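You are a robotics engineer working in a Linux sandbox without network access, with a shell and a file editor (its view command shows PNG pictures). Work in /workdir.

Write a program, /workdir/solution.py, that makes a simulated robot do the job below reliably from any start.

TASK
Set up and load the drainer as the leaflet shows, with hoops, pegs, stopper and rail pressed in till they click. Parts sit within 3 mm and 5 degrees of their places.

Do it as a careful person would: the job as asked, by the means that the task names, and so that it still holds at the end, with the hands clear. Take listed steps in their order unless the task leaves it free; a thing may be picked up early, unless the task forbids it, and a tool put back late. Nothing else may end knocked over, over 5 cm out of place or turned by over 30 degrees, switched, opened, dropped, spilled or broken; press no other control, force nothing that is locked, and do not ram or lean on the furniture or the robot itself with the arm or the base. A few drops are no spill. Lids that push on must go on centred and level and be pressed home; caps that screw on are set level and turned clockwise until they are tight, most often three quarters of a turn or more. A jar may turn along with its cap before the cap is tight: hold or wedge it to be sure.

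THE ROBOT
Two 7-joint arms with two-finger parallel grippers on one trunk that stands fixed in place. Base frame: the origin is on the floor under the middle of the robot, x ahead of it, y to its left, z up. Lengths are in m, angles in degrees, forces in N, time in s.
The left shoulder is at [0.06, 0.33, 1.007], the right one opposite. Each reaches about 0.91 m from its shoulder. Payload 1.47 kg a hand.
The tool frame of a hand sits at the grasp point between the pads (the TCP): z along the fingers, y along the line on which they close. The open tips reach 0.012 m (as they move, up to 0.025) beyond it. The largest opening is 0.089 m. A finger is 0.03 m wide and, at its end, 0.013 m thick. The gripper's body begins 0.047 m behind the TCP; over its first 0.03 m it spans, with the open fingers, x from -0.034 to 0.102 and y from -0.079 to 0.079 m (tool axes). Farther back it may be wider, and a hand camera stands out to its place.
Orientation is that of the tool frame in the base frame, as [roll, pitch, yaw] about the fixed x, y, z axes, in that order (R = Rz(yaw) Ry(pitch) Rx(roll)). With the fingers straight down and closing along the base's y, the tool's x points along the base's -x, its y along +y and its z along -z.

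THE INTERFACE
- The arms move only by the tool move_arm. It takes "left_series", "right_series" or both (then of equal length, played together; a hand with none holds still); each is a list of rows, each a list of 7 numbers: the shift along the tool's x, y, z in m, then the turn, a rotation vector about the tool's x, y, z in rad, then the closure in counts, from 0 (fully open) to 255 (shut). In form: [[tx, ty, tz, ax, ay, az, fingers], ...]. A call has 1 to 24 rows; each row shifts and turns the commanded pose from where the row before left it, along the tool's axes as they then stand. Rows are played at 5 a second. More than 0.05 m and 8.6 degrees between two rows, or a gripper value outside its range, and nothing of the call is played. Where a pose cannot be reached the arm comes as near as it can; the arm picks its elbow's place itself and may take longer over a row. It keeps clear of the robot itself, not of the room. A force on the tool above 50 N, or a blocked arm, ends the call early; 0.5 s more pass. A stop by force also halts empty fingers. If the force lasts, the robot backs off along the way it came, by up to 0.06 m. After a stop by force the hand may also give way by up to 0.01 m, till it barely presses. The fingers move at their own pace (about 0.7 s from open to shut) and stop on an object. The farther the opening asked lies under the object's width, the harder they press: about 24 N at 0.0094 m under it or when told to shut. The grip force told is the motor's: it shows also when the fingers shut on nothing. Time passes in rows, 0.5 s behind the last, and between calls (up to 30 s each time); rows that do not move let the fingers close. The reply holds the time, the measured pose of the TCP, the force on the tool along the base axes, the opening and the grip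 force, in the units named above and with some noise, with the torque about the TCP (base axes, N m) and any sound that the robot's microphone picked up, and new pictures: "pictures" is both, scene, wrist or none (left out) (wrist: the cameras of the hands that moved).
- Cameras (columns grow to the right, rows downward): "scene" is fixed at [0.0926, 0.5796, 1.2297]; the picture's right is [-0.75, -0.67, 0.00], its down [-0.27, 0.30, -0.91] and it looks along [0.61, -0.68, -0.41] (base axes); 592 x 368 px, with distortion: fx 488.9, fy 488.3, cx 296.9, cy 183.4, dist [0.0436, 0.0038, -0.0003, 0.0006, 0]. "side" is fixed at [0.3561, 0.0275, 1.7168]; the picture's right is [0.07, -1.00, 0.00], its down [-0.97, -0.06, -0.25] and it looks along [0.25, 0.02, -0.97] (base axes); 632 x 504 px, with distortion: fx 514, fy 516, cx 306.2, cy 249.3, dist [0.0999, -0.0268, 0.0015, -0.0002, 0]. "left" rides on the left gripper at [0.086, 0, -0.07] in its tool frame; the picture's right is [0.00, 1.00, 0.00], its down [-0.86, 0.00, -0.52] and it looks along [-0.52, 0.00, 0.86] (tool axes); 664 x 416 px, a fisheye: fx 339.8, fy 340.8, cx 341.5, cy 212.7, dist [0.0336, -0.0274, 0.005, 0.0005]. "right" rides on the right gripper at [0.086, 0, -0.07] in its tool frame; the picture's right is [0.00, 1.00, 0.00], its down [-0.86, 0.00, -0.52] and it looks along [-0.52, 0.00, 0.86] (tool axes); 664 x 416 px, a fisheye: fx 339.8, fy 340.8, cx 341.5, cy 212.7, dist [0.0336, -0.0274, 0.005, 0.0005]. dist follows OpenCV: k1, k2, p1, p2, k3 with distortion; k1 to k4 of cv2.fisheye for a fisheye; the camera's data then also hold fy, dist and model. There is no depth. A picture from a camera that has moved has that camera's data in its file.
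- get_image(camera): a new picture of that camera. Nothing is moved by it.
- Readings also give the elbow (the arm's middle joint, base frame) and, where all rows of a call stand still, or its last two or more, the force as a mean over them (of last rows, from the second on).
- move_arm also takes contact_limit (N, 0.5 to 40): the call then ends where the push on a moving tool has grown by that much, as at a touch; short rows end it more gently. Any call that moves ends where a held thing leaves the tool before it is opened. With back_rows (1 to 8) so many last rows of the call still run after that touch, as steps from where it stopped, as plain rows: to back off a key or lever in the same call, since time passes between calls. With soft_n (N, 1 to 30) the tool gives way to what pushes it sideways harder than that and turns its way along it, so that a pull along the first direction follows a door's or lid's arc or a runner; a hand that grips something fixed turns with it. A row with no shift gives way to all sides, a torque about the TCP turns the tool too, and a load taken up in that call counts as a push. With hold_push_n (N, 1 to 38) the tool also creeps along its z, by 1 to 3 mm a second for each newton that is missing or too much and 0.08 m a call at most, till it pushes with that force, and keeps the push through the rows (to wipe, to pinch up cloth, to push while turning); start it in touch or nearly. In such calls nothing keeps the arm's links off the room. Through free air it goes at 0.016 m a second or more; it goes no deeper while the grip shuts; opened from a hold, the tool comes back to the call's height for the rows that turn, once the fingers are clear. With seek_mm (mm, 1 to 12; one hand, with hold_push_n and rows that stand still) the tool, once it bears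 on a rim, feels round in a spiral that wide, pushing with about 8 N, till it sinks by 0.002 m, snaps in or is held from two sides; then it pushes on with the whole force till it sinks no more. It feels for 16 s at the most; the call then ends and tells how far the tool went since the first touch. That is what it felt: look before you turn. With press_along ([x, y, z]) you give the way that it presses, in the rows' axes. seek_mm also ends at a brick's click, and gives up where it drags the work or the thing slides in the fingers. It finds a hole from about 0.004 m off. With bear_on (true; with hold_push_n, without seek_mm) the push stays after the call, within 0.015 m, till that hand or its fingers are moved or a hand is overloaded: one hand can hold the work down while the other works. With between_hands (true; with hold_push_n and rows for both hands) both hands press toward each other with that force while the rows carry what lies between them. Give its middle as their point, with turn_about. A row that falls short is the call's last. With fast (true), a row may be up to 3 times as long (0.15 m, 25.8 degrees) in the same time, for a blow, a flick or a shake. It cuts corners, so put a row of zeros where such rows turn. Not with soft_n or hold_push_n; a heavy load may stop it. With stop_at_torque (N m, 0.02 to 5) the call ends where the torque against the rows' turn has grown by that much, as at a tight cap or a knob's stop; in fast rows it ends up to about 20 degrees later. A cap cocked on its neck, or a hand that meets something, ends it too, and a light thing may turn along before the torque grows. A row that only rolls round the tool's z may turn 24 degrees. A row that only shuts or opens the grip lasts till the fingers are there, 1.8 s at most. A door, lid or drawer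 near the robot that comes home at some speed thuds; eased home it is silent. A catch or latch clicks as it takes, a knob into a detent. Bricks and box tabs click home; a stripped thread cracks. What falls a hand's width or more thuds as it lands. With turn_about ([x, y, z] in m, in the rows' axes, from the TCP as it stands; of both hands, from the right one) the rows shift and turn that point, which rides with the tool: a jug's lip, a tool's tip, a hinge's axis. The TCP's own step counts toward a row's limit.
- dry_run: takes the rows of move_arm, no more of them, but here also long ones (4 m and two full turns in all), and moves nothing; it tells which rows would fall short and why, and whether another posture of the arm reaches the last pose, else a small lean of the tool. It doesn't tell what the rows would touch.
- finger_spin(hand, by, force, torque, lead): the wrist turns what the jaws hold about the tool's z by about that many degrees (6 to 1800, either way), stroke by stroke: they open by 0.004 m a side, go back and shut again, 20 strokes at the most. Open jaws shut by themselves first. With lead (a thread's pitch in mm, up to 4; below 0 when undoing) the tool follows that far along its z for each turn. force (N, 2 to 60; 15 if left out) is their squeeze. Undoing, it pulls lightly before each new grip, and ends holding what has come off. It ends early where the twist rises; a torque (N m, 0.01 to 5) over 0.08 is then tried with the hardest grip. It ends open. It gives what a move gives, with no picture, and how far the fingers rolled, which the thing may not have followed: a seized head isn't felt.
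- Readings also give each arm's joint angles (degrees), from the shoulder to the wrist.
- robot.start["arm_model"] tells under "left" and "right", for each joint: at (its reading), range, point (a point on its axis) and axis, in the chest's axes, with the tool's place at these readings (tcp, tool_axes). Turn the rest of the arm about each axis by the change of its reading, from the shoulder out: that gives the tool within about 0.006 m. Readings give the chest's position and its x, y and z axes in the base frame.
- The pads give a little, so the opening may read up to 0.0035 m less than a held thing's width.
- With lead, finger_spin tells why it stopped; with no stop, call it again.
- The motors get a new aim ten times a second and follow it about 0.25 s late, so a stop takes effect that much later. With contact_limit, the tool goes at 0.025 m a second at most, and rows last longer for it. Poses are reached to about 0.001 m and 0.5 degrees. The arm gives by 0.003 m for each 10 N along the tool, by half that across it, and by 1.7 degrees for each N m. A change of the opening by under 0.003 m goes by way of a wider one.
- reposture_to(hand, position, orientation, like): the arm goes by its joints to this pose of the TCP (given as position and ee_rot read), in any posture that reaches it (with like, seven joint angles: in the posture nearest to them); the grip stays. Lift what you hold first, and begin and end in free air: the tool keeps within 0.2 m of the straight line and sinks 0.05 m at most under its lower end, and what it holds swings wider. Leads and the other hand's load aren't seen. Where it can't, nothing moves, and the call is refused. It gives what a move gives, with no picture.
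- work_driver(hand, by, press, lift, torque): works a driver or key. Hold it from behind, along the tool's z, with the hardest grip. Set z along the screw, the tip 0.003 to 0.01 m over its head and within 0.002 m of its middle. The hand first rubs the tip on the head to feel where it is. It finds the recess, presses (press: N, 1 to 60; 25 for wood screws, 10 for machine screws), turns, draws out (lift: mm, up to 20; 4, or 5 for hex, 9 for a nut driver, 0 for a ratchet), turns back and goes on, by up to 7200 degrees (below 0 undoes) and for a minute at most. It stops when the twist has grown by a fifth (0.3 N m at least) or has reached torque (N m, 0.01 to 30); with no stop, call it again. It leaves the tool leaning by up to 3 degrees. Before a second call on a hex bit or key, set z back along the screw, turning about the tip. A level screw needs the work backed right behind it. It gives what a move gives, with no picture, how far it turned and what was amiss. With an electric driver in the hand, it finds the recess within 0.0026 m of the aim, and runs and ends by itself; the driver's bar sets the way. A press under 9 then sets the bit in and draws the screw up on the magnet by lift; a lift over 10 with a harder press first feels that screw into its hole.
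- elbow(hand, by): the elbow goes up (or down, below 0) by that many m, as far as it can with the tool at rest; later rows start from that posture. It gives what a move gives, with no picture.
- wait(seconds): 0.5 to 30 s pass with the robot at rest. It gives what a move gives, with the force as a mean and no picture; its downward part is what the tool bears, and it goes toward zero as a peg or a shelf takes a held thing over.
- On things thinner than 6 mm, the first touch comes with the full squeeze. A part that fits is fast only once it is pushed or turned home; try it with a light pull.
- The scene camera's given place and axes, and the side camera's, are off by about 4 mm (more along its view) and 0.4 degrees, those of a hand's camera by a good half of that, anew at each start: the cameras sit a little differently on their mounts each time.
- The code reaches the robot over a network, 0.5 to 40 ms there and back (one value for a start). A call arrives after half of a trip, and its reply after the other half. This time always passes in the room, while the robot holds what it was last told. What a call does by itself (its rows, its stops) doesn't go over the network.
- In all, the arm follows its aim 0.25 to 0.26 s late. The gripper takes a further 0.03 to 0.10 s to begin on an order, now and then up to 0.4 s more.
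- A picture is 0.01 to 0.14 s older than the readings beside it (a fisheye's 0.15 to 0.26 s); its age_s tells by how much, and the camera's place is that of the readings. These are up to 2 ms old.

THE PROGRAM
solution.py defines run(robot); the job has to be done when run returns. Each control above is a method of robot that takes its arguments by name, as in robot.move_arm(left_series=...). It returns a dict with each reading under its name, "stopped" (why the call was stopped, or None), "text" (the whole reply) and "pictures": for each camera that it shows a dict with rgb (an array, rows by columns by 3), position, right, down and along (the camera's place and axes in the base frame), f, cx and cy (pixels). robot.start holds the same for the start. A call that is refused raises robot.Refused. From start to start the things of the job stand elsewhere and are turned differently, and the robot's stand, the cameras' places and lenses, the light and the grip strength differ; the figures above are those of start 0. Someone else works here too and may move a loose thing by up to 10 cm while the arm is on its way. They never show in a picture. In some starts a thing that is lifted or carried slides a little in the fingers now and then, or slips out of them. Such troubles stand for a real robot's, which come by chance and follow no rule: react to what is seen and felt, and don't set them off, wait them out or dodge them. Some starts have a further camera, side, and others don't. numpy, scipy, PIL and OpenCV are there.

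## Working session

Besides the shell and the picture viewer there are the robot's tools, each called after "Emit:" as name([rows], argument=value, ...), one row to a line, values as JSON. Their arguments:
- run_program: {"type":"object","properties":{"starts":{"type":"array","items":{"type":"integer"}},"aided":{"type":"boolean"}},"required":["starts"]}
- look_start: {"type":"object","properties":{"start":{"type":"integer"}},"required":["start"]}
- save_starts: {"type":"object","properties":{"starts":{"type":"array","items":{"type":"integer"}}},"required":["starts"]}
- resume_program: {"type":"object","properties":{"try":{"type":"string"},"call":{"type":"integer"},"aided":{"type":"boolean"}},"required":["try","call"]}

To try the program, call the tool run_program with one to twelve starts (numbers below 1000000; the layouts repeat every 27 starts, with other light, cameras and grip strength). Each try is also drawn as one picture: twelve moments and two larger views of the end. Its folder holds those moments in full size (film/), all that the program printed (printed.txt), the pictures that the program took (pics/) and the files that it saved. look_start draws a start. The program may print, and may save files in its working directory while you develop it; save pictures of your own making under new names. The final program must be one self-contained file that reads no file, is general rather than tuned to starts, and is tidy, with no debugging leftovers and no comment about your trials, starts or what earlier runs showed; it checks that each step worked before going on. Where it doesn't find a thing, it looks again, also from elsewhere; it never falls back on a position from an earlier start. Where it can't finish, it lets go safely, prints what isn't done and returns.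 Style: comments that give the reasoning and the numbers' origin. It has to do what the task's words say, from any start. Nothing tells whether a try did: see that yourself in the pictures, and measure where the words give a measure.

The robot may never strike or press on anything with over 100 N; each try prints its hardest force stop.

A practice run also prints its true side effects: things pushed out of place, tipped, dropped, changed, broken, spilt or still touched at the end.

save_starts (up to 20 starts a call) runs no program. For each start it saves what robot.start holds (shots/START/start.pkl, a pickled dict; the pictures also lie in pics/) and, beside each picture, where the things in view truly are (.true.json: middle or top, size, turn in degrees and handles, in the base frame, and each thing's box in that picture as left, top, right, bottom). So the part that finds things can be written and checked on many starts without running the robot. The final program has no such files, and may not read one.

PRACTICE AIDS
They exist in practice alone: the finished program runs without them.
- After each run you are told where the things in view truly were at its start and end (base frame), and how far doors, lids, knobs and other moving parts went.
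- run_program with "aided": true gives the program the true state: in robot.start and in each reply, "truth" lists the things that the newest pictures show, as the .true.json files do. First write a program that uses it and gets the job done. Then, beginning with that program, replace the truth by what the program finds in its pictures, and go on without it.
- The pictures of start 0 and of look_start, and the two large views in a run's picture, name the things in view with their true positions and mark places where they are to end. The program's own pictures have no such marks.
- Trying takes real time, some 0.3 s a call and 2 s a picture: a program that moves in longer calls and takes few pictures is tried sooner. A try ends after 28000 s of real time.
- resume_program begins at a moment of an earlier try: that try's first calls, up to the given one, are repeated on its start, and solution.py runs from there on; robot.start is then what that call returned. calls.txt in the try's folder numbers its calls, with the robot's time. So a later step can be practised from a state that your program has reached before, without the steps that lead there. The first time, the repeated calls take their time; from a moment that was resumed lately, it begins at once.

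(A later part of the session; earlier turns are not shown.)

```bash
cd /workdir && f() { sed 's/array//g; s/  */ /g' | cut -c1-140; }; sed -n '/#85 t/,/#108 t/p' runs/038_start12/log.txt | f; echo; sed -n '/#55 t/,/== review/p' runs/038_start9/log.txt | f | grep -v "n[0-9]* p.*F.*w[68][0-9]\.[0-9] *$" | head -60
```

```text
 #85 t207 l n19 c2.5 p[701.5 47.3 839.5] F[0 0 0] w49.9 TOUCH15 
 #86 t209 l n12 c13 p[701.3 46.5 838.2] F[-3 -1 2] w49.7 TOUCH6 heard: snap
 press True
 land hoop True [ 0.5 -0. 0.1]
 #87 t210 l n2 p[701.3 48.6 838.3] e[0. 2.1 0.1] F[1 0 0] w56.9 heard: pop
 #88 t211 l n1 c3.0 p[701.3 48.6 838.3] e[-0. 1.6 0.1] F[0 0 0] w56.9 
 #89 t212 l n1 c3.0 p[700.7 47.2 838.1] e[-0.6 0.2 -0.1] F[1 0 0] w56.9 
 #90 t212 l n1 c3.0 p[700.8 47.3 838.1] e[-0.5 0.3 -0.1] F[0 0 0] w56.9 
 #91 t213 l n1 c3.0 p[700.8 47.3 838.1] e[-0.5 0.3 -0.1] F[0 0 0] w56.9 
 #92 t214 l n1 c3.0 p[701.7 47.8 838.2] e[ 0.4 0.8 -0. ] F[0 0 0] w56.9 
 #93 t215 l n1 c3.0 p[702.1 46.7 837.8] e[ 0.8 -0.3 -0.4] F[ 0 0 -1] w56.9 
 #94 t215 l n1 c3.0 p[701. 46.3 838.2] e[-0.3 -0.7 0. ] F[0 0 0] w56.9 
 #95 t216 l n2 p[701. 46.3 838.3] e[-0.3 -0.7 0.1] F[0 0 1] w49.4 
 #96 t218 l n12 c13 p[701. 45.8 838.4] F[-1 0 1] w49.4 TOUCH6 heard: snap
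 press True
 #97 t219 l n2 p[702. 46.2 838.1] e[ 1. 0.4 -0.3] F[0 0 0] w56.0 heard: pop
 #98 t220 l n1 c3.0 p[701.9 47.3 837.4] e[ 0.6 0.3 -0.8] F[0 1 0] w56.0 
 #99 t221 l n1 c3.0 p[701.7 47.2 838.3] e[0.4 0.2 0.1] F[0 0 0] w56.0 
 #100 t222 l n2 p[702. 47.3 838.5] e[0.7 0.3 0.3] F[-1 -1 3] w49.6 
 #101 t224 l n12 c13 p[701.8 47.4 838.5] F[-1 0 2] w49.6 TOUCH6 
 #102 t226 l n12 c18 p[701.8 47.4 838.5] F[-1 0 2] w49.6 TOUCH8 
 press False
 #103 t227 l n2 p[701.7 48.1 837.6] e[-0.1 0.7 -0.9] F[ 0 -1 1] w56.1 
 #104 t228 l n1 c3.0 p[701.7 48. 837.8] e[ 0.4 1. -0.4] F[0 0 0] w56.1 
 #105 t229 l n1 c3.0 p[700.6 47.4 838. ] e[-0.7 0.4 -0.2] F[ 0 -1 0] w56.1 
 #106 t230 l n1 c3.0 p[701.8 47. 838.4] e[0.5 0. 0.2] F[1 0 0] w56.1 
 #107 t231 l n2 p[701.7 47.2 838. ] e[ 0.4 0.2 -0.2] F[ 0 0 -1] w49.4 
 #108 t233 l n12 c13 p[701.3 46.7 838. ] F[-1 0 2] w49.4 TOUCH6 heard: snap

 watch [0. 0.3 0.06] cpu 0.7
 fit cup match 0.62 tint 0.42 n[25, 106] moved [0.4 0. 0.2] 0.8deg err[-0.4 0.7 -0.1] tilt 0.8/1 cpu 1.2
 fit base match 0.82 tint 0.35 n[84, 174] moved [-0.4 0.6 -0.1] 0.0deg err[-0.3 0.3 0.5] tilt 0.0/0 cpu 0.2
 fit rail match 0.82 tint 0.61 n[26, 47] moved [-0.1 0.4 -0.3] 0.2deg err[-0.4 0.2 0.3] tilt 0.2/0 cpu 0.1
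 locate rail True 0.0 mm 0.0 deg
 #57 t156 r n3 c3.0 p[714.5 -98.4 907.6] e[-0.1 -0.2 0.6] F[ 0 0 -1] w56.7 
 #58 t157 r n3 c3.0 p[713.9 -98.9 895.9] e[-0.7 -0.7 0.9] F[ 0 0 -1] w56.7 
 #59 t158 r n1 c3.0 p[ 714.2 -101.1 894.5] e[-0.4 -0.4 0.5] F[ 0 0 -1] w56.7 
 #60 t159 r n1 c3.0 p[ 714.6 -101.4 892.4] e[ 0. -0.7 0.4] F[ 0 -1 0] w56.7 heard: pop
 suspects [('rail', ([ 716., -122., 821.]))]
 #61 t160 r n1 c3.0 p[ 714.7 -100.5 892.4] e[0.1 0.2 0.4] F[1 0 0] w56.7 
 aim cup True [-0.2 0.2 16.4]
 #62 t160 r n1 p[ 715.2 -100.1 912.7] e[0.6 0.6 0.3] F[ 0 1 -1] w56.7 
 #63 t161 r n2 p[715.3 -89.1 913.4] e[0.4 0.2 1. ] F[0 0 0] w56.7 
>> cup: the cup has unclicked a part
== step 0 rail call 63 t161
 #64 t165 r n17 p[ 655.4 -263.7 865.5] e[ 0.1 1.3 -0.1] F[ 1 0 -1] w56.7 
 watch [0. 0.28 0.11] cpu 0.5
 fit cup match 0.60 tint 0.45 n[28, 106] moved [ 0. -0. -0.2] 0.0deg err[ 0.7 0.4 -0.5] tilt 0.2/1 cpu 1.2
 #67 t172 r n3 c3.0 p[ 655.3 -265.5 853.5] e[ 0.1 -0.5 -0.3] F[ 1 0 -1] w56.7 
 #68 t173 r n2 c3.0 p[ 655.5 -265.2 847. ] e[ 0.3 -0.2 0.2] F[ 0 0 -2] w56.7 
 #69 t175 r n11 c2.5 p[ 655.8 -265.3 840.5] F[ 0 -1 1] w56.7 TOUCH7 
== step 0 rail call 71 t177
 #75 t189 r n2 p[ 660.6 -121.6 962.4] e[-0.1 0.4 -1. ] F[0 0 1] w50.1 
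 #76 t190 r n1 p[ 660.6 -121.5 962.4] e[-0.1 0.5 -1. ] F[0 0 0] w50.1 
 fit base match 0.89 tint 0.67 n[181] moved [ 0.4 -0.3 -0.1] 0.1deg err[ 0.4 -0.4 0.4] tilt 0.0/0 cpu 0.2
 #77 t194 r n15 c3.0 p[ 660.8 -121.9 892.4] e[-0.1 0.2 -0.9] F[-2 0 0] w50.1 
 #78 t195 r n2 p[ 660.7 -121.8 892.4] e[-0.2 0.3 -0.9] F[ 1 -1 0] w4.7 heard: snap
 suspects [('rail', ([ 716., -122., 820.]))]
 press True
 #79 t196 r n2 p[ 660.7 -121.8 892.4] e[-0.2 0.3 -0.9] F[0 0 0] w12.0 
 #80 t198 r n5 p[ 660.8 -121.5 960.8] e[ 0.1 0.2 -1.6] F[ 0 -1 0] w12.0 
== review
```

```bash
cd /workdir && f() { sed 's/array//g; s/  */ /g' | cut -c1-140; }; grep -v "^  #" runs/038_start18/log.txt | sed -n '/== step 2/,$p' | f | head -64; grep "snap\|pop" runs/038_start18/log.txt | f
```

```text
== step 2 divider call 110 t350
 fetch divider right cost 4.1 w37+12 z[ 0. -0. -1.] x[ 0.69 0.73 -0. ]
 fit divider match 0.89 tint 0.94 n[24] moved [ 0.8 0.1 -0.1] 0.5deg err[1.3 1. 1.7] tilt 86.5/87 cpu 0.1
 watch [0.12 0.21 0.01] cpu 0.6
 watch [-0.08 0.28 0.02] cpu 0.8
 fit divider match 0.78 tint 0.63 n[14, 10, 28] moved [ 1.4 -0.4 -0.5] 0.3deg err[ 0.1 -0.9 -0.2] tilt 1.6/2 cpu 0.9
 fit base match 0.80 tint 0.51 n[122, 125, 8] moved [-0.3 0.9 -0.4] 0.2deg err[0.1 0.7 0.3] tilt 0.0/0 cpu 0.4
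 fit rail match 0.66 tint 0.00 n[26, 21] moved [ 0. 0.1 -0.7] 0.1deg err[ 0.2 0.2 -0.2] tilt 0.1/0 cpu 0.7
 locate rail True 0.0 mm 0.0 deg
 fit cup match 0.75 tint 0.55 n[44, 36, 16] moved [-0.7 0.6 -1.1] 0.4deg err[-0.5 0.1 -0.6] tilt 1.9/2 cpu 0.2
 locate cup True 1.4 mm 1.9 deg
 aim divider True [ 0.4 -0.4 79.9]
 suspects [('rail', ([716., -72., 821.]))]
 sink divider [ 0.9 -0.5 76.2]
>> divider: the divider has unclicked a part
== step 0 rail call 133 t396
 watch [-0.26 0.11 0.1 ] cpu 1.0
 fit divider match 0.74 tint 0.79 n[10, 28] moved [0.3 0.4 0.9] 0.5deg err[ 1.2 -0.2 0.3] tilt 86.9/87 cpu 0.6
== step 0 rail call 149 t427
 fit base match 0.87 tint 0.96 n[159] moved [ 0.3 -0.6 -0. ] 0.1deg err[ 0.6 -0.4 0.5] tilt 0.0/0 cpu 0.2
 press True
== review
 fit base match 0.76 tint 0.67 n[183, 79, 212] moved [-0. 0.4 -0.3] 0.2deg err[0.3 0.4 0.2] tilt 0.0/0 cpu 0.9
 fit rail match 0.66 tint 0.41 n[7, 14, 23] moved [-0.3 -0.1 0.1] 0.3deg err[0.1 0.1 0.4] tilt 0.2/0 cpu 0.8
 locate rail True 0.0 mm 0.0 deg
 fit cup match 0.79 tint 0.76 n[45, 19, 37] moved [-0.6 0.1 -0.2] 1.3deg err[ 0.7 -0.3 0.2] tilt 2.8/2 cpu 0.2
 locate cup True 1.2 mm 2.8 deg
== step 2 divider call 173 t477
 fetch divider right cost 4.3 w37+12 z[ 0. 0. -1.] x[0.5 0.87 0. ]
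 fit divider match 0.91 tint 0.95 n[24] moved [-0.1 0.7 0.1] 0.2deg err[0.5 0.9 1. ] tilt 86.7/87 cpu 0.1
 watch [-0. 0.29 0.02] cpu 0.7
 watch [-0.15 0.26 0.02] cpu 0.6
 fit divider match 0.82 tint 0.49 n[10, 11, 28] moved [ 0.7 -0.4 -0.6] 0.2deg err[ 0.1 -0.2 0.3] tilt 2.6/3 cpu 0.3
 fit base match 0.81 tint 0.39 n[48, 147, 9] moved [-0.5 1. -0. ] 0.2deg err[-0.2 1.2 0.3] tilt 0.0/0 cpu 0.2
 fit rail match 0.67 tint 0.27 n[16, 21] moved [-0.3 -0.2 -0.2] 0.3deg err[0.1 0.3 0.1] tilt 0.1/0 cpu 0.8
 locate rail True 0.0 mm 0.0 deg
 fit cup match 0.74 tint 0.48 n[34, 36, 15] moved [-0.8 -0.2 -0.4] 0.7deg err[ 0.6 -0.3 -0. ] tilt 2.2/2 cpu 0.2
 locate cup True 1.5 mm 2.2 deg
 aim divider True [ 0. 0.6 80.1]
 sink divider [ 0.5 -0.8 66. ]
 fit base match 0.82 tint 0.44 n[147, 15] moved [-0.4 0.8 -0. ] 0.1deg err[-0.2 1.2 0.3] tilt 0.0/0 cpu 0.3
 fit rail match 0.64 tint 0.60 n[21, 1] moved [-0.5 -0.2 -0.3] 0.2deg err[-0.1 0.5 0.1] tilt 0.2/0 cpu 0.5
 locate rail True 0.0 mm 0.0 deg
 fit cup match 0.78 tint 0.51 n[32, 29] moved [-0.8 -0.1 -0.3] 0.4deg err[0.5 0. 0. ] tilt 1.9/2 cpu 0.1
 locate cup True 1.4 mm 1.9 deg
 fit divider match 0.73 tint 0.45 n[5, 9] moved [-0.8 0.7 -0.5] 0.7deg err[-0.3 -0.4 -1.1] tilt 2.5/2 cpu 0.1
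 locate divider True 1.2 mm 0.7 deg
== review
 fit base match 0.78 tint 0.63 n[148, 189, 167] moved [ 0.1 -0.1 -0.3] 0.0deg err[0.2 0.6 0. ] tilt 0.0/0 cpu 0.9
 fit rail match 0.67 tint 0.33 n[21, 26, 14] moved [-0.1 -0.6 -0.4] 0.3deg err[ 0.3 0. -0.2] tilt 0.0/0 cpu 0.8
 locate rail True 0.0 mm 0.0 deg
 fit cup match 0.74 tint 0.63 n[32, 54, 27] moved [-0.9 0. -0.2] 1.2deg err[0.5 0.1 0. ] tilt 2.7/2 cpu 0.2
 locate cup True 1.4 mm 2.7 deg
 fit divider match 0.71 tint 0.52 n[5, 11, 7] moved [-1.1 0.5 -0.6] 0.6deg err[-0.6 -0.4 -1.4] tilt 2.5/2 cpu 0.1
 locate divider True 1.3 mm 0.6 deg
>> the left arm finds no way
>> The drainer is set up and loaded.
cpu 171
 #84 t302 r n12 c13 p[714.5 -71. 878.7] F[-2 -4 1] w4.9 TOUCH6 heard: snap
 #131 t394 r n1 c2 p[694.1 -42.1 930.1] F[0 0 0] w36.9 TOUCH1 heard: pop
 #162 t448 r n12 c13 p[661.1 -71.9 892.2] F[ 2 -1 0] w4.6 TOUCH6 heard: snap
```

```bash
cd /workdir; ls; wc -l src/*; cat src/1_geometry.py src/2_models.py
```

```text
ba.py
camlib.py
dbg.py
dev.py
e1.py
e2.py
e3.py
e4.py
e5.py
e6.py
e7.py
e8.py
e9.py
ed.py
kin.py
lg.sh
lib0.py
meas.py
mk.py
mont.py
mounts.pkl
o1.txt
o2.txt
p1.py
p2.py
p3.py
p4.py
p5.py
p6.py
p7.py
pics
rep.py
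runs
shots
sim.py
simall.txt
solution.py
src
src_bak_ctx
src_bak_ctx2
src_bak_ctx3
start0
t1.py
t10.py
t11.py
t12.py
t13.py
t14.py
t15.py
t16.py
t17.py
t18.py
t19.py
t2.py
t20.py
t21.py
t22.py
t23.py
t24.py
t25.py
t26.py
t27.py
t28.py
t29.py
t3.py
t30.py
t31.py
t32.py
t33.py
t34.py
t35.py
t36.py
t37.py
t38.py
t39.py
t4.py
t40.py
t41.py
t42.py
t43.py
t44.py
t45.py
t46.py
t47.py
t5.py
t6.py
t7.py
t8.py
t9.py
v
x1.py
x2.py
x3.py
x4.py
x5.py
x6.py
x7.py
x8.py
   254 src/1_geometry.py
   229 src/2_models.py
   291 src/3_vision.py
   212 src/4_arm.py
   331 src/5_moves.py
   707 src/6_job.py
  2024 total
"""Set up and load the dish drainer as its leaflet shows.

The program carries a solid model of every part. The hand cameras find the
parts by matching the models' edges, a planner picks a hand and a grip that
are in reach and free of collisions at both ends of each transfer, and every
part is measured again in the hand, over its place, before it is set down.

Lengths are in metres unless they are written with MM or stand in a model,
and poses are 4 x 4 matrices in the robot's base frame.
"""
import collections
import functools
import itertools
import re

import cv2
import numpy as np
from scipy.spatial.transform import Rotation

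MM = 0.001
EX, EY, EZ = np.eye(3)


# ---------------------------------------------------------------- poses

def unit(v):
    v = np.asarray(v, float)
    return v / np.maximum(np.linalg.norm(v, axis=-1, keepdims=True), 1e-12)


def pose(turn=np.eye(3), place=(0, 0, 0)):
    """Poses from rotation matrices and positions; both may be stacks."""
    turn, place = np.asarray(turn, float), np.asarray(place, float)
    out = np.zeros(np.broadcast_shapes(turn.shape[:-2], place.shape[:-1]) + (4, 4))
    out[..., :3, :3], out[..., :3, 3], out[..., 3, 3] = turn, place, 1
    return out


def at(x=0.0, y=0.0, z=0.0):
    return pose(place=(x, y, z))


def spin(vector):
    """Rotation matrices from rotation vectors."""
    vector = np.asarray(vector, float)
    flat = Rotation.from_rotvec(vector.reshape(-1, 3)).as_matrix()
    return flat.reshape(vector.shape + (3,))


def spin_of(turn):
    """Rotation vectors from rotation matrices or poses."""
    flat = Rotation.from_matrix(turn[..., :3, :3].reshape(-1, 3, 3)).as_rotvec()
    return flat.reshape(turn.shape[:-2] + (3,))


def about(axis, degrees):
    return pose(spin(np.radians(degrees) * np.asarray(axis, float)))


def inverse(T):
    back = np.swapaxes(T[..., :3, :3], -1, -2)
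    out = T.copy()
    out[..., :3, :3], out[..., :3, 3:] = back, -back @ T[..., :3, 3:]
    return out


def apply(T, points):
    """The points moved by a pose; a stack of poses gives a set of points for each."""
    if T.ndim > 2:
        return np.atleast_2d(points) @ np.swapaxes(T[..., :3, :3], -1, -2) + T[..., None, :3, 3]
    return points @ T[:3, :3].T + T[:3, 3]


def shifted(T, by):
    """The pose moved by a vector given in the base frame."""
    return pose(T[..., :3, :3], T[..., :3, 3] + by)


def angle_between(a, b):
    return np.degrees(np.arccos(np.clip(np.sum(unit(a) * unit(b), -1), -1, 1)))


def swing(a, b):
    """The smallest rotation, as a vector, that takes direction a to b."""
    return unit(np.cross(a, b)) * np.radians(angle_between(a, b))[..., None]


def apart(a, b):
    """The distance between two poses, and the angle between them in degrees."""
    return (np.linalg.norm(a[..., :3, 3] - b[..., :3, 3], axis=-1),
            np.degrees(np.linalg.norm(spin_of(inverse(a) @ b), axis=-1)))


def between(start, goal, shares):
    """The poses at the given shares of the straight way from start to goal."""
    shares = np.asarray(shares)[..., None]
    return pose(spin(shares * spin_of(goal @ inverse(start))) @ start[:3, :3],
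                start[:3, 3] + shares * (goal - start)[:3, 3])


def line(start, goal, step=0.04, turn=8.0):
    """Poses on the straight way after start, at most a step and a turn (degrees) apart."""
    distance, angle = apart(start, goal)
    count = int(max(distance / step, angle / turn)) + 1
    return between(start, goal, np.arange(1, count + 1) / count)


# ---------------------------------------------------------------- shapes
# A solid is convex and is given by two rings of corners, in mm, that run
# anticlockwise seen from above: the lower ring and the upper one.

def ring(outline, z):
    return np.column_stack([outline, np.full(len(outline), float(z))])


def rectangle(half_x, half_y, x=0, y=0, corner=0):
    signs = np.array([(1, 1), (-1, 1), (-1, -1), (1, -1)])
    middles = signs * (half_x - corner, half_y - corner) + (x, y)
    if not corner:
        return middles.astype(float)
    angles = np.radians(90 * np.arange(4)[:, None] + (0, 22.5, 45, 67.5, 90))
    arcs = corner * np.stack([np.cos(angles), np.sin(angles)], -1)
    return (middles[:, None] + arcs).reshape(-1, 2)


def circle(radius, x=0, y=0, sides=24):
    angles = np.arange(sides) * 2 * np.pi / sides
    return np.column_stack([x + radius * np.cos(angles), y + radius * np.sin(angles)])


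def prism(outline, z0, z1):
    return ring(outline, z0), ring(outline, z1)


def box(x0, x1, y0, y1, z0, z1):
    return prism(rectangle(abs(x1 - x0) / 2, abs(y1 - y0) / 2,
                           (x0 + x1) / 2, (y0 + y1) / 2), z0, z1)


def cone(r0, r1, z0, z1, sides=24):
    return ring(circle(r0, sides=sides), z0), ring(circle(r1, sides=sides), z1)


def wall(outer, inner, z0, z1):
    """The wall between two outlines, as one solid for each side."""
    return [prism(np.array([outer[i - 1], outer[i], inner[i], inner[i - 1]]), z0, z1)
            for i in range(len(outer))]


def inside(points, low, high):
    within = (points > low) & (points < high)
    return within[..., 0] & within[..., 1] & within[..., 2]


class Shape:
    """A union of convex solids, with sample points along its edges.

    marks are closed lines on faces that look up (the mouth of a socket, a
    painted line): they show as edges but need no solid of their own.
    bevel gives, for a place (x, y, z) on an edge, the radius to which it is rounded.
    """

    def __init__(self, solids, marks=(), spacing=3.0, bevel=lambda x, y, z: 0 * z):
        self.corners = np.vstack([r for solid in solids for r in solid]) * MM
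        self.low, self.high = self.corners.min(0), self.corners.max(0)
        self.middle, self.radius = (self.low + self.high) / 2, np.linalg.norm(self.high - self.low) / 2
        normals, offsets, lines = [], [], []
        for lower, upper in solids:
            sides = unit(np.cross(np.roll(lower, -1, 0) - lower, upper - lower))
            normals.append(np.vstack([sides, -EZ, EZ]))
            offsets.append(np.r_[np.sum(sides * lower, 1), -lower[0, 2], upper[0, 2]] * MM)
            caps = np.tile(EZ, (len(sides), 1))
            lines += [(lower, np.roll(lower, -1, 0), sides, -caps),
                      (upper, np.roll(upper, -1, 0), sides, caps),
                      (lower, upper, np.roll(sides, 1, 0), sides)]
        self.normals, self.offsets = np.vstack(normals), np.concatenate(offsets)
        self.firsts = np.cumsum([0] + [len(n) for n in normals[:-1]])
        self.spacing = spacing * MM
        if spacing:
            self.sample_edges(lines, marks, spacing)
            self.bevels = bevel(*self.points.T / MM) * ~self.smooth * MM

    def sample_edges(self, lines, marks, spacing):
        """Keep, for each sample, its direction and the two faces that meet there."""
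        solid_count = sum(len(line[0]) for line in lines)
        for mark in marks:
            up = np.tile(EZ, (len(mark), 1))
            lines = lines + [(mark, np.roll(mark, -1, 0), up, up)]
        start, end, first, second = (np.vstack(column) for column in zip(*lines))
        length = np.linalg.norm(end - start, axis=1)
        reached = np.cumsum(length)
        stations = np.arange(spacing / 2, reached[-1], spacing)
        i = np.searchsorted(reached, stations)
        along = unit(end - start)[i]
        points = (end[i] - along * (reached[i] - stations)[:, None]) * MM
        first, second, marked = first[i], second[i], i >= solid_count
        smooth = (angle_between(first, second) < 31) & ~marked
        # Probe the three quarters round an edge that its own solid leaves
        # free. With one or all three filled, two solids merely join there.
        filled = sum((self.distance(points + 0.2 * MM * side) < 0).astype(int)
                     for side in (first - second, second - first, first + second))
        buried = self.distance(points + 0.2 * MM * (first + second)) < 0
        keep = np.where(smooth | marked, ~buried, filled == 0)
        self.points, self.along, self.smooth = points[keep], along[keep], smooth[keep]
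        self.first, self.second = first[keep], second[keep]

    def distance(self, points):
        """Signed distance, a little short beyond edges and corners."""
        heights = self.normals @ points.T - self.offsets[:, None]
        return functools.reduce(np.minimum, (faces.max(0) for faces in np.split(heights, self.firsts[1:])))

    def nearest(self, points, far):
        """For each set of points, the least distance from the shape, up to `far`."""
        close = inside(points, self.low - far, self.high + far)
        distances = np.full(close.shape, far)
        if close.any():
            distances[close] = self.distance(points[close])
        return distances.min(-1, initial=far)

    def hides(self, points, eye):
        """Which points the shape hides from the eye (both in its own frame)."""
        rays = eye - points
        share = np.clip(np.sum((self.middle - points) * rays, 1) / np.sum(rays * rays, 1), 0, 1)
        near = np.linalg.norm(points + share[:, None] * rays - self.middle, axis=1) < self.radius
        hidden = np.zeros(len(points), bool)
        if near.any():
            here = points[near] @ self.normals.T - self.offsets
            there = self.normals @ eye - self.offsets
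            with np.errstate(divide="ignore", invalid="ignore"):
                crossing = here / (here - there)
            enters = np.where(here > 0, np.where(there > 0, 2, crossing), 0)
            leaves = np.where(there > 0, crossing, 1)
            crossed = (np.maximum.reduceat(enters, self.firsts, axis=1)
                       < np.minimum.reduceat(leaves, self.firsts, axis=1))
            outside = np.maximum.reduceat(there, self.firsts) > 0   # not the camera's own case
            hidden[near] = crossed[:, outside].any(1)
        return hidden

    def facing(self, eye):
        """Edge samples that face the eye: sharp creases, and the outline of what is round."""
        rays = eye - self.points
        first, second = np.sum(rays * self.first, 1) > 0, np.sum(rays * self.second, 1) > 0
        return np.flatnonzero(np.where(self.smooth | (self.bevels > 0), first != second, first | second))

    def apparent(self, chosen, eye):
        """Where the samples show: a rounded edge does so where the ray grazes it."""
        points, outward = self.points[chosen], self.first[chosen] + self.second[chosen]
        grazed = unit(np.cross(self.along[chosen], eye - points))
        grazed *= np.sign(np.sum(grazed * outward, 1, keepdims=True))
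        return points + self.bevels[chosen, None] * (grazed - outward)

    def skin(self, chosen):
        """The samples lifted just off the surface, so that they do not hide themselves."""
        return self.points[chosen] + 0.3 * MM * (self.first[chosen] + self.second[chosen])


# ---------------------------------------------------------------- the parts
# All sizes are in mm and were measured on the parts. Each part's frame has its
# origin under its foot and z up, as it stands in the finished drainer.

FLOOR = 8                                   # the tray's floor and the seat of every socket
HOOP_SLOTS = [(-110, 0), (-80, 0), (-50, 0)]
PEG_SOCKETS = [(8, 35), (8, -35)]
DRAIN = (75, -52)
RAIL_SLOT = (117, 15)

BASE = Shape(
    [prism(rectangle(131.5, 71.5, corner=8.5), 0, FLOOR)]
    + wall(rectangle(135, 75, corner=12), rectangle(131.5, 71.5, corner=8.5), 0, 16)
    + [prism(rectangle(9.5, 28.5, *p), FLOOR, 20) for p in HOOP_SLOTS]
    + [box(-120, -40, 31 * s, 36 * s, FLOOR, 30) for s in (1, -1)]
    + [prism(circle(12, *p), FLOOR, 20) for p in PEG_SOCKETS]
    + [prism(circle(12, *DRAIN), FLOOR, 16), prism(rectangle(9.5, 53.5, *RAIL_SLOT), FLOOR, 20)],
    [ring(rectangle(6.7, 25.7, *p), 20) for p in HOOP_SLOTS]
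    + [ring(circle(7.7, *p), 20) for p in PEG_SOCKETS]
    + [ring(circle(6.6, *DRAIN), 16), ring(rectangle(6.7, 50.7, *RAIL_SLOT), 20)],
    spacing=4)

# The parts board, with z = 0 on its top. Its holders are things to keep off.
BOARD_HALF, BOARD_THICKNESS = (330, 140), 12
SAUCER_RACKS = (-196, -261)
HOLDERS = ([(9.5, 28.5, x, -94.5, 8) for x in (-110, -65, -20)]
           + [(9.5, 53.5, 185, 55, 8), (22, 5.2, 240, -85, 25)])
BOARD = Shape(
    [prism(rectangle(*BOARD_HALF), -BOARD_THICKNESS, 0)]
    + [prism(rectangle(*h[:4]), 0, h[4]) for h in HOLDERS]
    + [prism(circle(10.5, x, -94.5), 0, 8) for x in (30, 75)]
    + [box(x + 8 * s, x + 12 * s, 2, 118, 0, 65) for x in SAUCER_RACKS for s in (1, -1)],
    spacing=5)

# What surrounds the board, in its frame: the table, the leaflet that leans back
# behind it, the crate at one end and the kitchen things at the other.
ROOM = Shape([box(-900, 900, -160, 450, -60, -BOARD_THICKNESS),
              (ring(rectangle(215, 103, 0, 247), -BOARD_THICKNESS), ring(rectangle(215, 10, 0, 340), 258)),
              box(348, 750, -101, 290, -BOARD_THICKNESS, 40),
              box(-800, -345, -140, 170, -BOARD_THICKNESS, 60),
              box(-800, -215, 170, 350, -BOARD_THICKNESS, 200)], spacing=15)

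HOOP = Shape([box(-6, 6, -25, 25, 0, 17.5), box(-6, 6, -25, 25, 69, 78)]
             + [box(-6, 6, 18 * s, 25 * s, 17.5, 69) for s in (1, -1)],
             bevel=lambda x, y, z: 2 * ((abs(y) > 24) | (z < 1) | (z > 77)))
PEG = Shape([cone(7, 7, 0, 57), cone(7, 6.3, 57, 57.7)], spacing=2)
STOPPER = Shape([cone(6, 6, 0, 8), cone(8.8, 8.8, 8, 23.6)], spacing=1.5)
RAIL = Shape([box(-6, 6, -50, 50, 0, 15.7)]
             + [box(-2.5, 2.5, 42.4 * s, 48.4 * s, 15.7, 120) for s in (1, -1)]
             + [box(-2.5, 2.5, -42.4, 42.4, z, z + 10) for z in (41.7, 102)])
# The cup's hook is on its +x side; two pairs of ribs form the divider's groove.
CUP = Shape([box(-25.5, 14.5, -34, 34, 0, 3)]
            + [box(x, x + 3, -34, 34, 0, 85) for x in (-28.5, 14.5)]
            + [box(-28.5, 17.5, 34 * s, 37 * s, 0, 85) for s in (1, -1)]
            + [box(14.5, 28.5, -35, 35, 85, 88), box(25.5, 28.5, -35, 35, 72, 85)]
            + [box(x, x + 3.5, 2.4 * s, 5.2 * s, 3, 80) for x in (-25.5, 11) for s in (1, -1)],
            bevel=lambda x, y, z: 5 * ((abs(y) > 36) & (z > 0.1) & (z < 84.9)))
DIVIDER = Shape([box(-18.5, 18.5, -1.5, 1.5, 0, 84), box(-13.5, 13.5, -6, 6, 84, 99)],
                bevel=lambda x, y, z: np.where(z > 83.9, 2, 1.2))
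# The saucer's z is its axis and points to its hollow side.
SAUCER = Shape([cone(30, 60, 0, 9.5, 48), cone(60, 60, 9.5, 14, 48)],
               [ring(circle(60.1, sides=48), 9.5)], spacing=4)
GLASS = Shape([cone(28.3, 23.7, 0, 71.5, 36)])    # upside down, mouth at z = 0


def tip_reach(opening):
    """How far the finger tips stand beyond the TCP: the fingers swing on 60 mm links."""
    return np.sqrt(0.06 ** 2 - (opening / 2 - 0.007) ** 2) - 0.035


@functools.lru_cache(maxsize=None)
def hand_shape(opening_mm):
    """The gripper, its camera and the wrist, in the tool frame."""
    half, tip = opening_mm / 2, tip_reach(opening_mm * MM) / MM
    solids = [box(-34, 34, -52, 52, -155, -46), box(-57, -33, -18, 18, -122, -78),
              box(34, 80, -8, 8, -132, -88), box(73, 110, -17, 17, -106, -64), cone(40, 40, -250, -155, 8),
              box(-8, 8, -86, 86, -90, -70), (ring(rectangle(8, 86), -70), ring(rectangle(8, 76), -46))]
    for s in (1, -1):
        solids += [box(-15, 15, s * half, s * (half + 7), tip - 38, tip),
                   box(-12, 12, s * half, s * (half + 13), tip - 40, tip - 10),
                   (ring(rectangle(15, 17, 0, s * (half + 19)), tip - 66),
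                    ring(rectangle(15, 7, 0, s * (half + 11)), tip - 38))]
    return Shape(solids, spacing=0)


# Colours as log(red / green), log(blue / green) and log(brightness / the
# picture's median), each with its tolerance. Shade changes only the last.
COLOURS = {"teal": ((-0.65, -0.05, 0.0), (0.22, 0.15, 1.0)),
           "orange": ((0.52, -0.85, 0.3), (0.15, 0.22, 1.0)),
           "amber": ((0.38, -0.42, -0.2), (0.13, 0.17, 0.7)),
           "blue": ((-0.22, 0.40, -0.2), (0.18, 0.20, 1.0)),
           "black": ((0.03, -0.06, -1.15), (0.15, 0.15, 0.35)),
           "pale": ((0.02, -0.05, 0.65), (0.13, 0.13, 0.5)),
           "brown": ((0.13, -0.11, -0.2), (0.13, 0.13, 0.4))}


def lattice(xs, ys, zs):
    return np.array(list(itertools.product(xs, ys, zs)), float)


LEANS = sorted({s * a for s in (1, -1) for a in (0, 10, 20, 30, 45, 60, 70, 80, 90, 105, 120, 135, 150)})
ALL_ROUND = range(0, 180, 30)


def pinch(point, across, width, cost=0.0, toward=-EZ, leans=LEANS, turns=(0,)):
    """The grips that close on a point (mm) of a part, as (frame, width, cost).

    The hand may lean about the line on which it closes and have its camera on
    either side. It is best along `toward`, the way in which the part is pushed.
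    """
    return [(about(EZ, turn) @ pose(np.column_stack([np.cross(y, toward), y, toward]), np.array(point) * MM)
             @ about(EY, lean), width * MM, cost + (lean / 75) ** 2)
            for y in (across, -across) for lean in leans for turn in turns]


class Kind:
    """What the parts of one kind have in common.

    core: points inside the part (mm) that show its colour from every side.
    stances: the ways it can rest, as turns; the first is how it is laid out.
    twins: the turns about its z that leave it the same (more than two: it is round).
    """

    def __init__(self, name, shape, colour, core, stances=(np.eye(4),), twins=(0,), grips=()):
        self.name, self.shape, self.round = name, shape, len(twins) > 2
        self.colour, self.core = list(COLOURS).index(colour), np.asarray(core, float) * MM
        self.twins = np.array([about(EZ, angle) for angle in twins])
        self.stances = [self.resting(turn) for turn in stances]
        self.frames, self.widths, self.costs = (np.array([g[i] for g in grips]) for i in range(3))

    def resting(self, turn):
        """The pose with that turn in which its middle is over the origin and its lowest corner at z = 0."""
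        return shifted(turn, -apply(turn, self.shape.corners)[:, 2].min() * EZ
                       - apply(turn, self.shape.middle) * (1, 1, 0))

    def askew(self):
        """All the ways in which it may lean on other things, about 22 degrees apart."""
        span = 360 / len(self.twins)
        return [self.resting(about(EY, tilt) @ about(EZ, roll))
                for tilt in np.linspace(0, 180, 9)
                for roll in np.linspace(0, span, int(span * np.sin(np.radians(tilt)) / 25) + 1, endpoint=False)]


UPRIGHT, INVERTED, ROUND = np.eye(4), about(EX, 180), range(0, 360, 30)
TRAY = Kind("base", BASE, "pale", lattice((-25, 40, 95), (-20, 20, 55), (FLOOR,)))
PARTS_BOARD = Kind("board", BOARD, "brown", lattice((-300, -150, 150, 300), (-125, -40), (0,)))
SURROUNDINGS = Kind("room", ROOM, "pale", ())
HOOPS = Kind("hoop", HOOP, "teal",
             np.vstack([lattice((0,), (-21.5, 21.5), (12, 32, 52, 73)), lattice((0,), (-7, 7), (12, 73))]),
             (UPRIGHT, about(EY, 90), about(EX, 90)), (0, 180),
             pinch((0, 0, 72), EX, 12) + pinch((0, 0, 68), EY, 50, 0.5))
PEGS = Kind("peg", PEG, "orange", lattice((0,), (0,), (13, 23, 33, 43, 53)),
            (UPRIGHT, about(EY, 90)), ROUND, pinch((0, 0, 48), EY, 14, turns=ALL_ROUND))
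STOPPERS = Kind("stopper", STOPPER, "black", lattice((-4, 4), (-4, 4), (12, 20)),
                (UPRIGHT, about(EY, 90), INVERTED), ROUND, pinch((0, 0, 19), EY, 17.6, turns=ALL_ROUND))
RAILS = Kind("rail", RAIL, "teal", lattice((0,), (-44, -22, 0, 22, 44), (12,)),
             (UPRIGHT, about(EY, 91.5)), (0, 180),
             pinch((0, 0, 107), EX, 5) + pinch((0, 45.4, 78), EY, 6, 2) + pinch((0, -45.4, 78), EY, 6, 2))
CUPS = Kind("cup", CUP, "pale", lattice((-24, 13), (-32, 0, 32), (40, 80)),
            (UPRIGHT, about(EY, -90), about(EX, 90), about(EX, -90), about(EY, 80), INVERTED),
            grips=pinch((0, 0, 79), EX, 57) + pinch((-5.5, 0, 73), EY, 74, 0.6)
            + pinch((-5.5, 35.5, 77), EY, 3, 1.5) + pinch((-5.5, -35.5, 77), EY, 3, 1.5))
# The divider lies flat and must end upright. Held at a slant, by the corners of the pads, it spares the wrist
# half of that turn; held square, the pads must keep beyond the plate, which is wider than the head.
DIVIDERS = Kind("divider", DIVIDER, "teal",
                np.vstack([lattice((-13, 13), (0,), (6, 30, 54, 78)), lattice((-8, 8), (0,), (92,))]),
                (about(EX, 87), about(EY, 90)), (0, 180),
                [grip for y, z, lean in ((8.9, 89.2, 45), (6.5, 90, 60), (0, 101.5, 80), (0, 101.5, 85))
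                 for grip in pinch((0, y, z), EX, 27, toward=about(EX, -lean)[:3, :3] @ -EZ, leans=(0,), turns=(0, 180))]
                + pinch((0, 0, 92), EX, 27, leans=(-20, 0, 20)) + pinch((0, 0, 92), EY, 12, 0.3)
                + [grip for z in (45, 62) for grip in pinch((0, 0, z), EX, 37, 0.3, turns=(0, 180), leans=(70, 78, 87, 96))]
                + pinch((8, 0, 62), EY, 3, 0.5) + pinch((-8, 0, 62), EY, 3, 0.5))
# A saucer lines up with the pads, so they must lie on its wall, which slopes by 18 degrees.
SAUCERS = Kind("saucer", SAUCER, "blue", ring(circle(60, sides=24), 12),
               (about(EY, 90), UPRIGHT, INVERTED), range(0, 360, 15),
               pinch((51, 0, 9), unit((-9.5, 0, 30)), 4.7, toward=unit((-30, 0, -9.5)),
                     leans=(0,), turns=range(0, 360, 15)))
GLASSES = Kind("glass", GLASS, "amber", lattice((-10, 10), (-10, 10), (30, 66)),
               (UPRIGHT, about(EY, 86.3), INVERTED), range(0, 360, 15),
               pinch((0, 0, 65), EY, 49, leans=(-60, -45, -30, -20, -10, 0, 10, 20, 30, 45, 60), turns=range(0, 180, 15)))
CLICKING = (HOOPS, PEGS, STOPPERS, RAILS)


class Thing:
    """One thing in the room, as the program believes it to be."""

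    def __init__(self, kind, place):
        self.kind, self.shape, self.pose = kind, kind.shape, place
        self.outlined = None

    def outline(self):
        """Its edge samples in the base frame, and the box round them."""
        if self.outlined is None or self.outlined[0] is not self.pose:
            points = apply(self.pose, self.shape.points)
            self.outlined = self.pose, points, points.min(0) - 2 * MM, points.max(0) + 2 * MM
        return self.outlined[1:]

    @property
    def middle(self):
        return apply(self.pose, self.shape.middle)

    def twin_of(self, goal):
        """Of the poses in which the thing looks as it would at the goal, the one nearest its own."""
        if self.kind.round:
            return pose(spin(swing(self.pose[:3, 2], goal[:3, 2])) @ self.pose[:3, :3], goal[:3, 3])
        return min(goal @ self.kind.twins, key=lambda twin: apart(self.pose, twin)[1])

    def misfit(self, goal):
        """How far its middle is from where the goal has it, and by how many degrees it is turned."""
        centre = at(*self.shape.middle)
        return apart(self.pose @ centre, self.twin_of(goal) @ centre)


def gaps(shape, places, things, far):
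    """For each of the poses, how near the shape comes to any of the things, up to `far`.

    Its corners are held against their faces, and their edges against its faces.
    """
    corners = apply(places, shape.corners)
    low, high = corners.min((0, 1)) - far, corners.max((0, 1)) + far
    least, edges = np.full(len(places), far), [np.zeros((0, 3))]
    for thing in things:
        points, bottom, top = thing.outline()
        if np.all((bottom < high) & (top > low)):
            least = np.minimum(least, thing.shape.nearest(apply(inverse(thing.pose) @ places, shape.corners), far))
            edges.append(points[inside(points, low, high)])
    return np.minimum(least, shape.nearest(apply(inverse(places), np.vstack(edges)), far))
```

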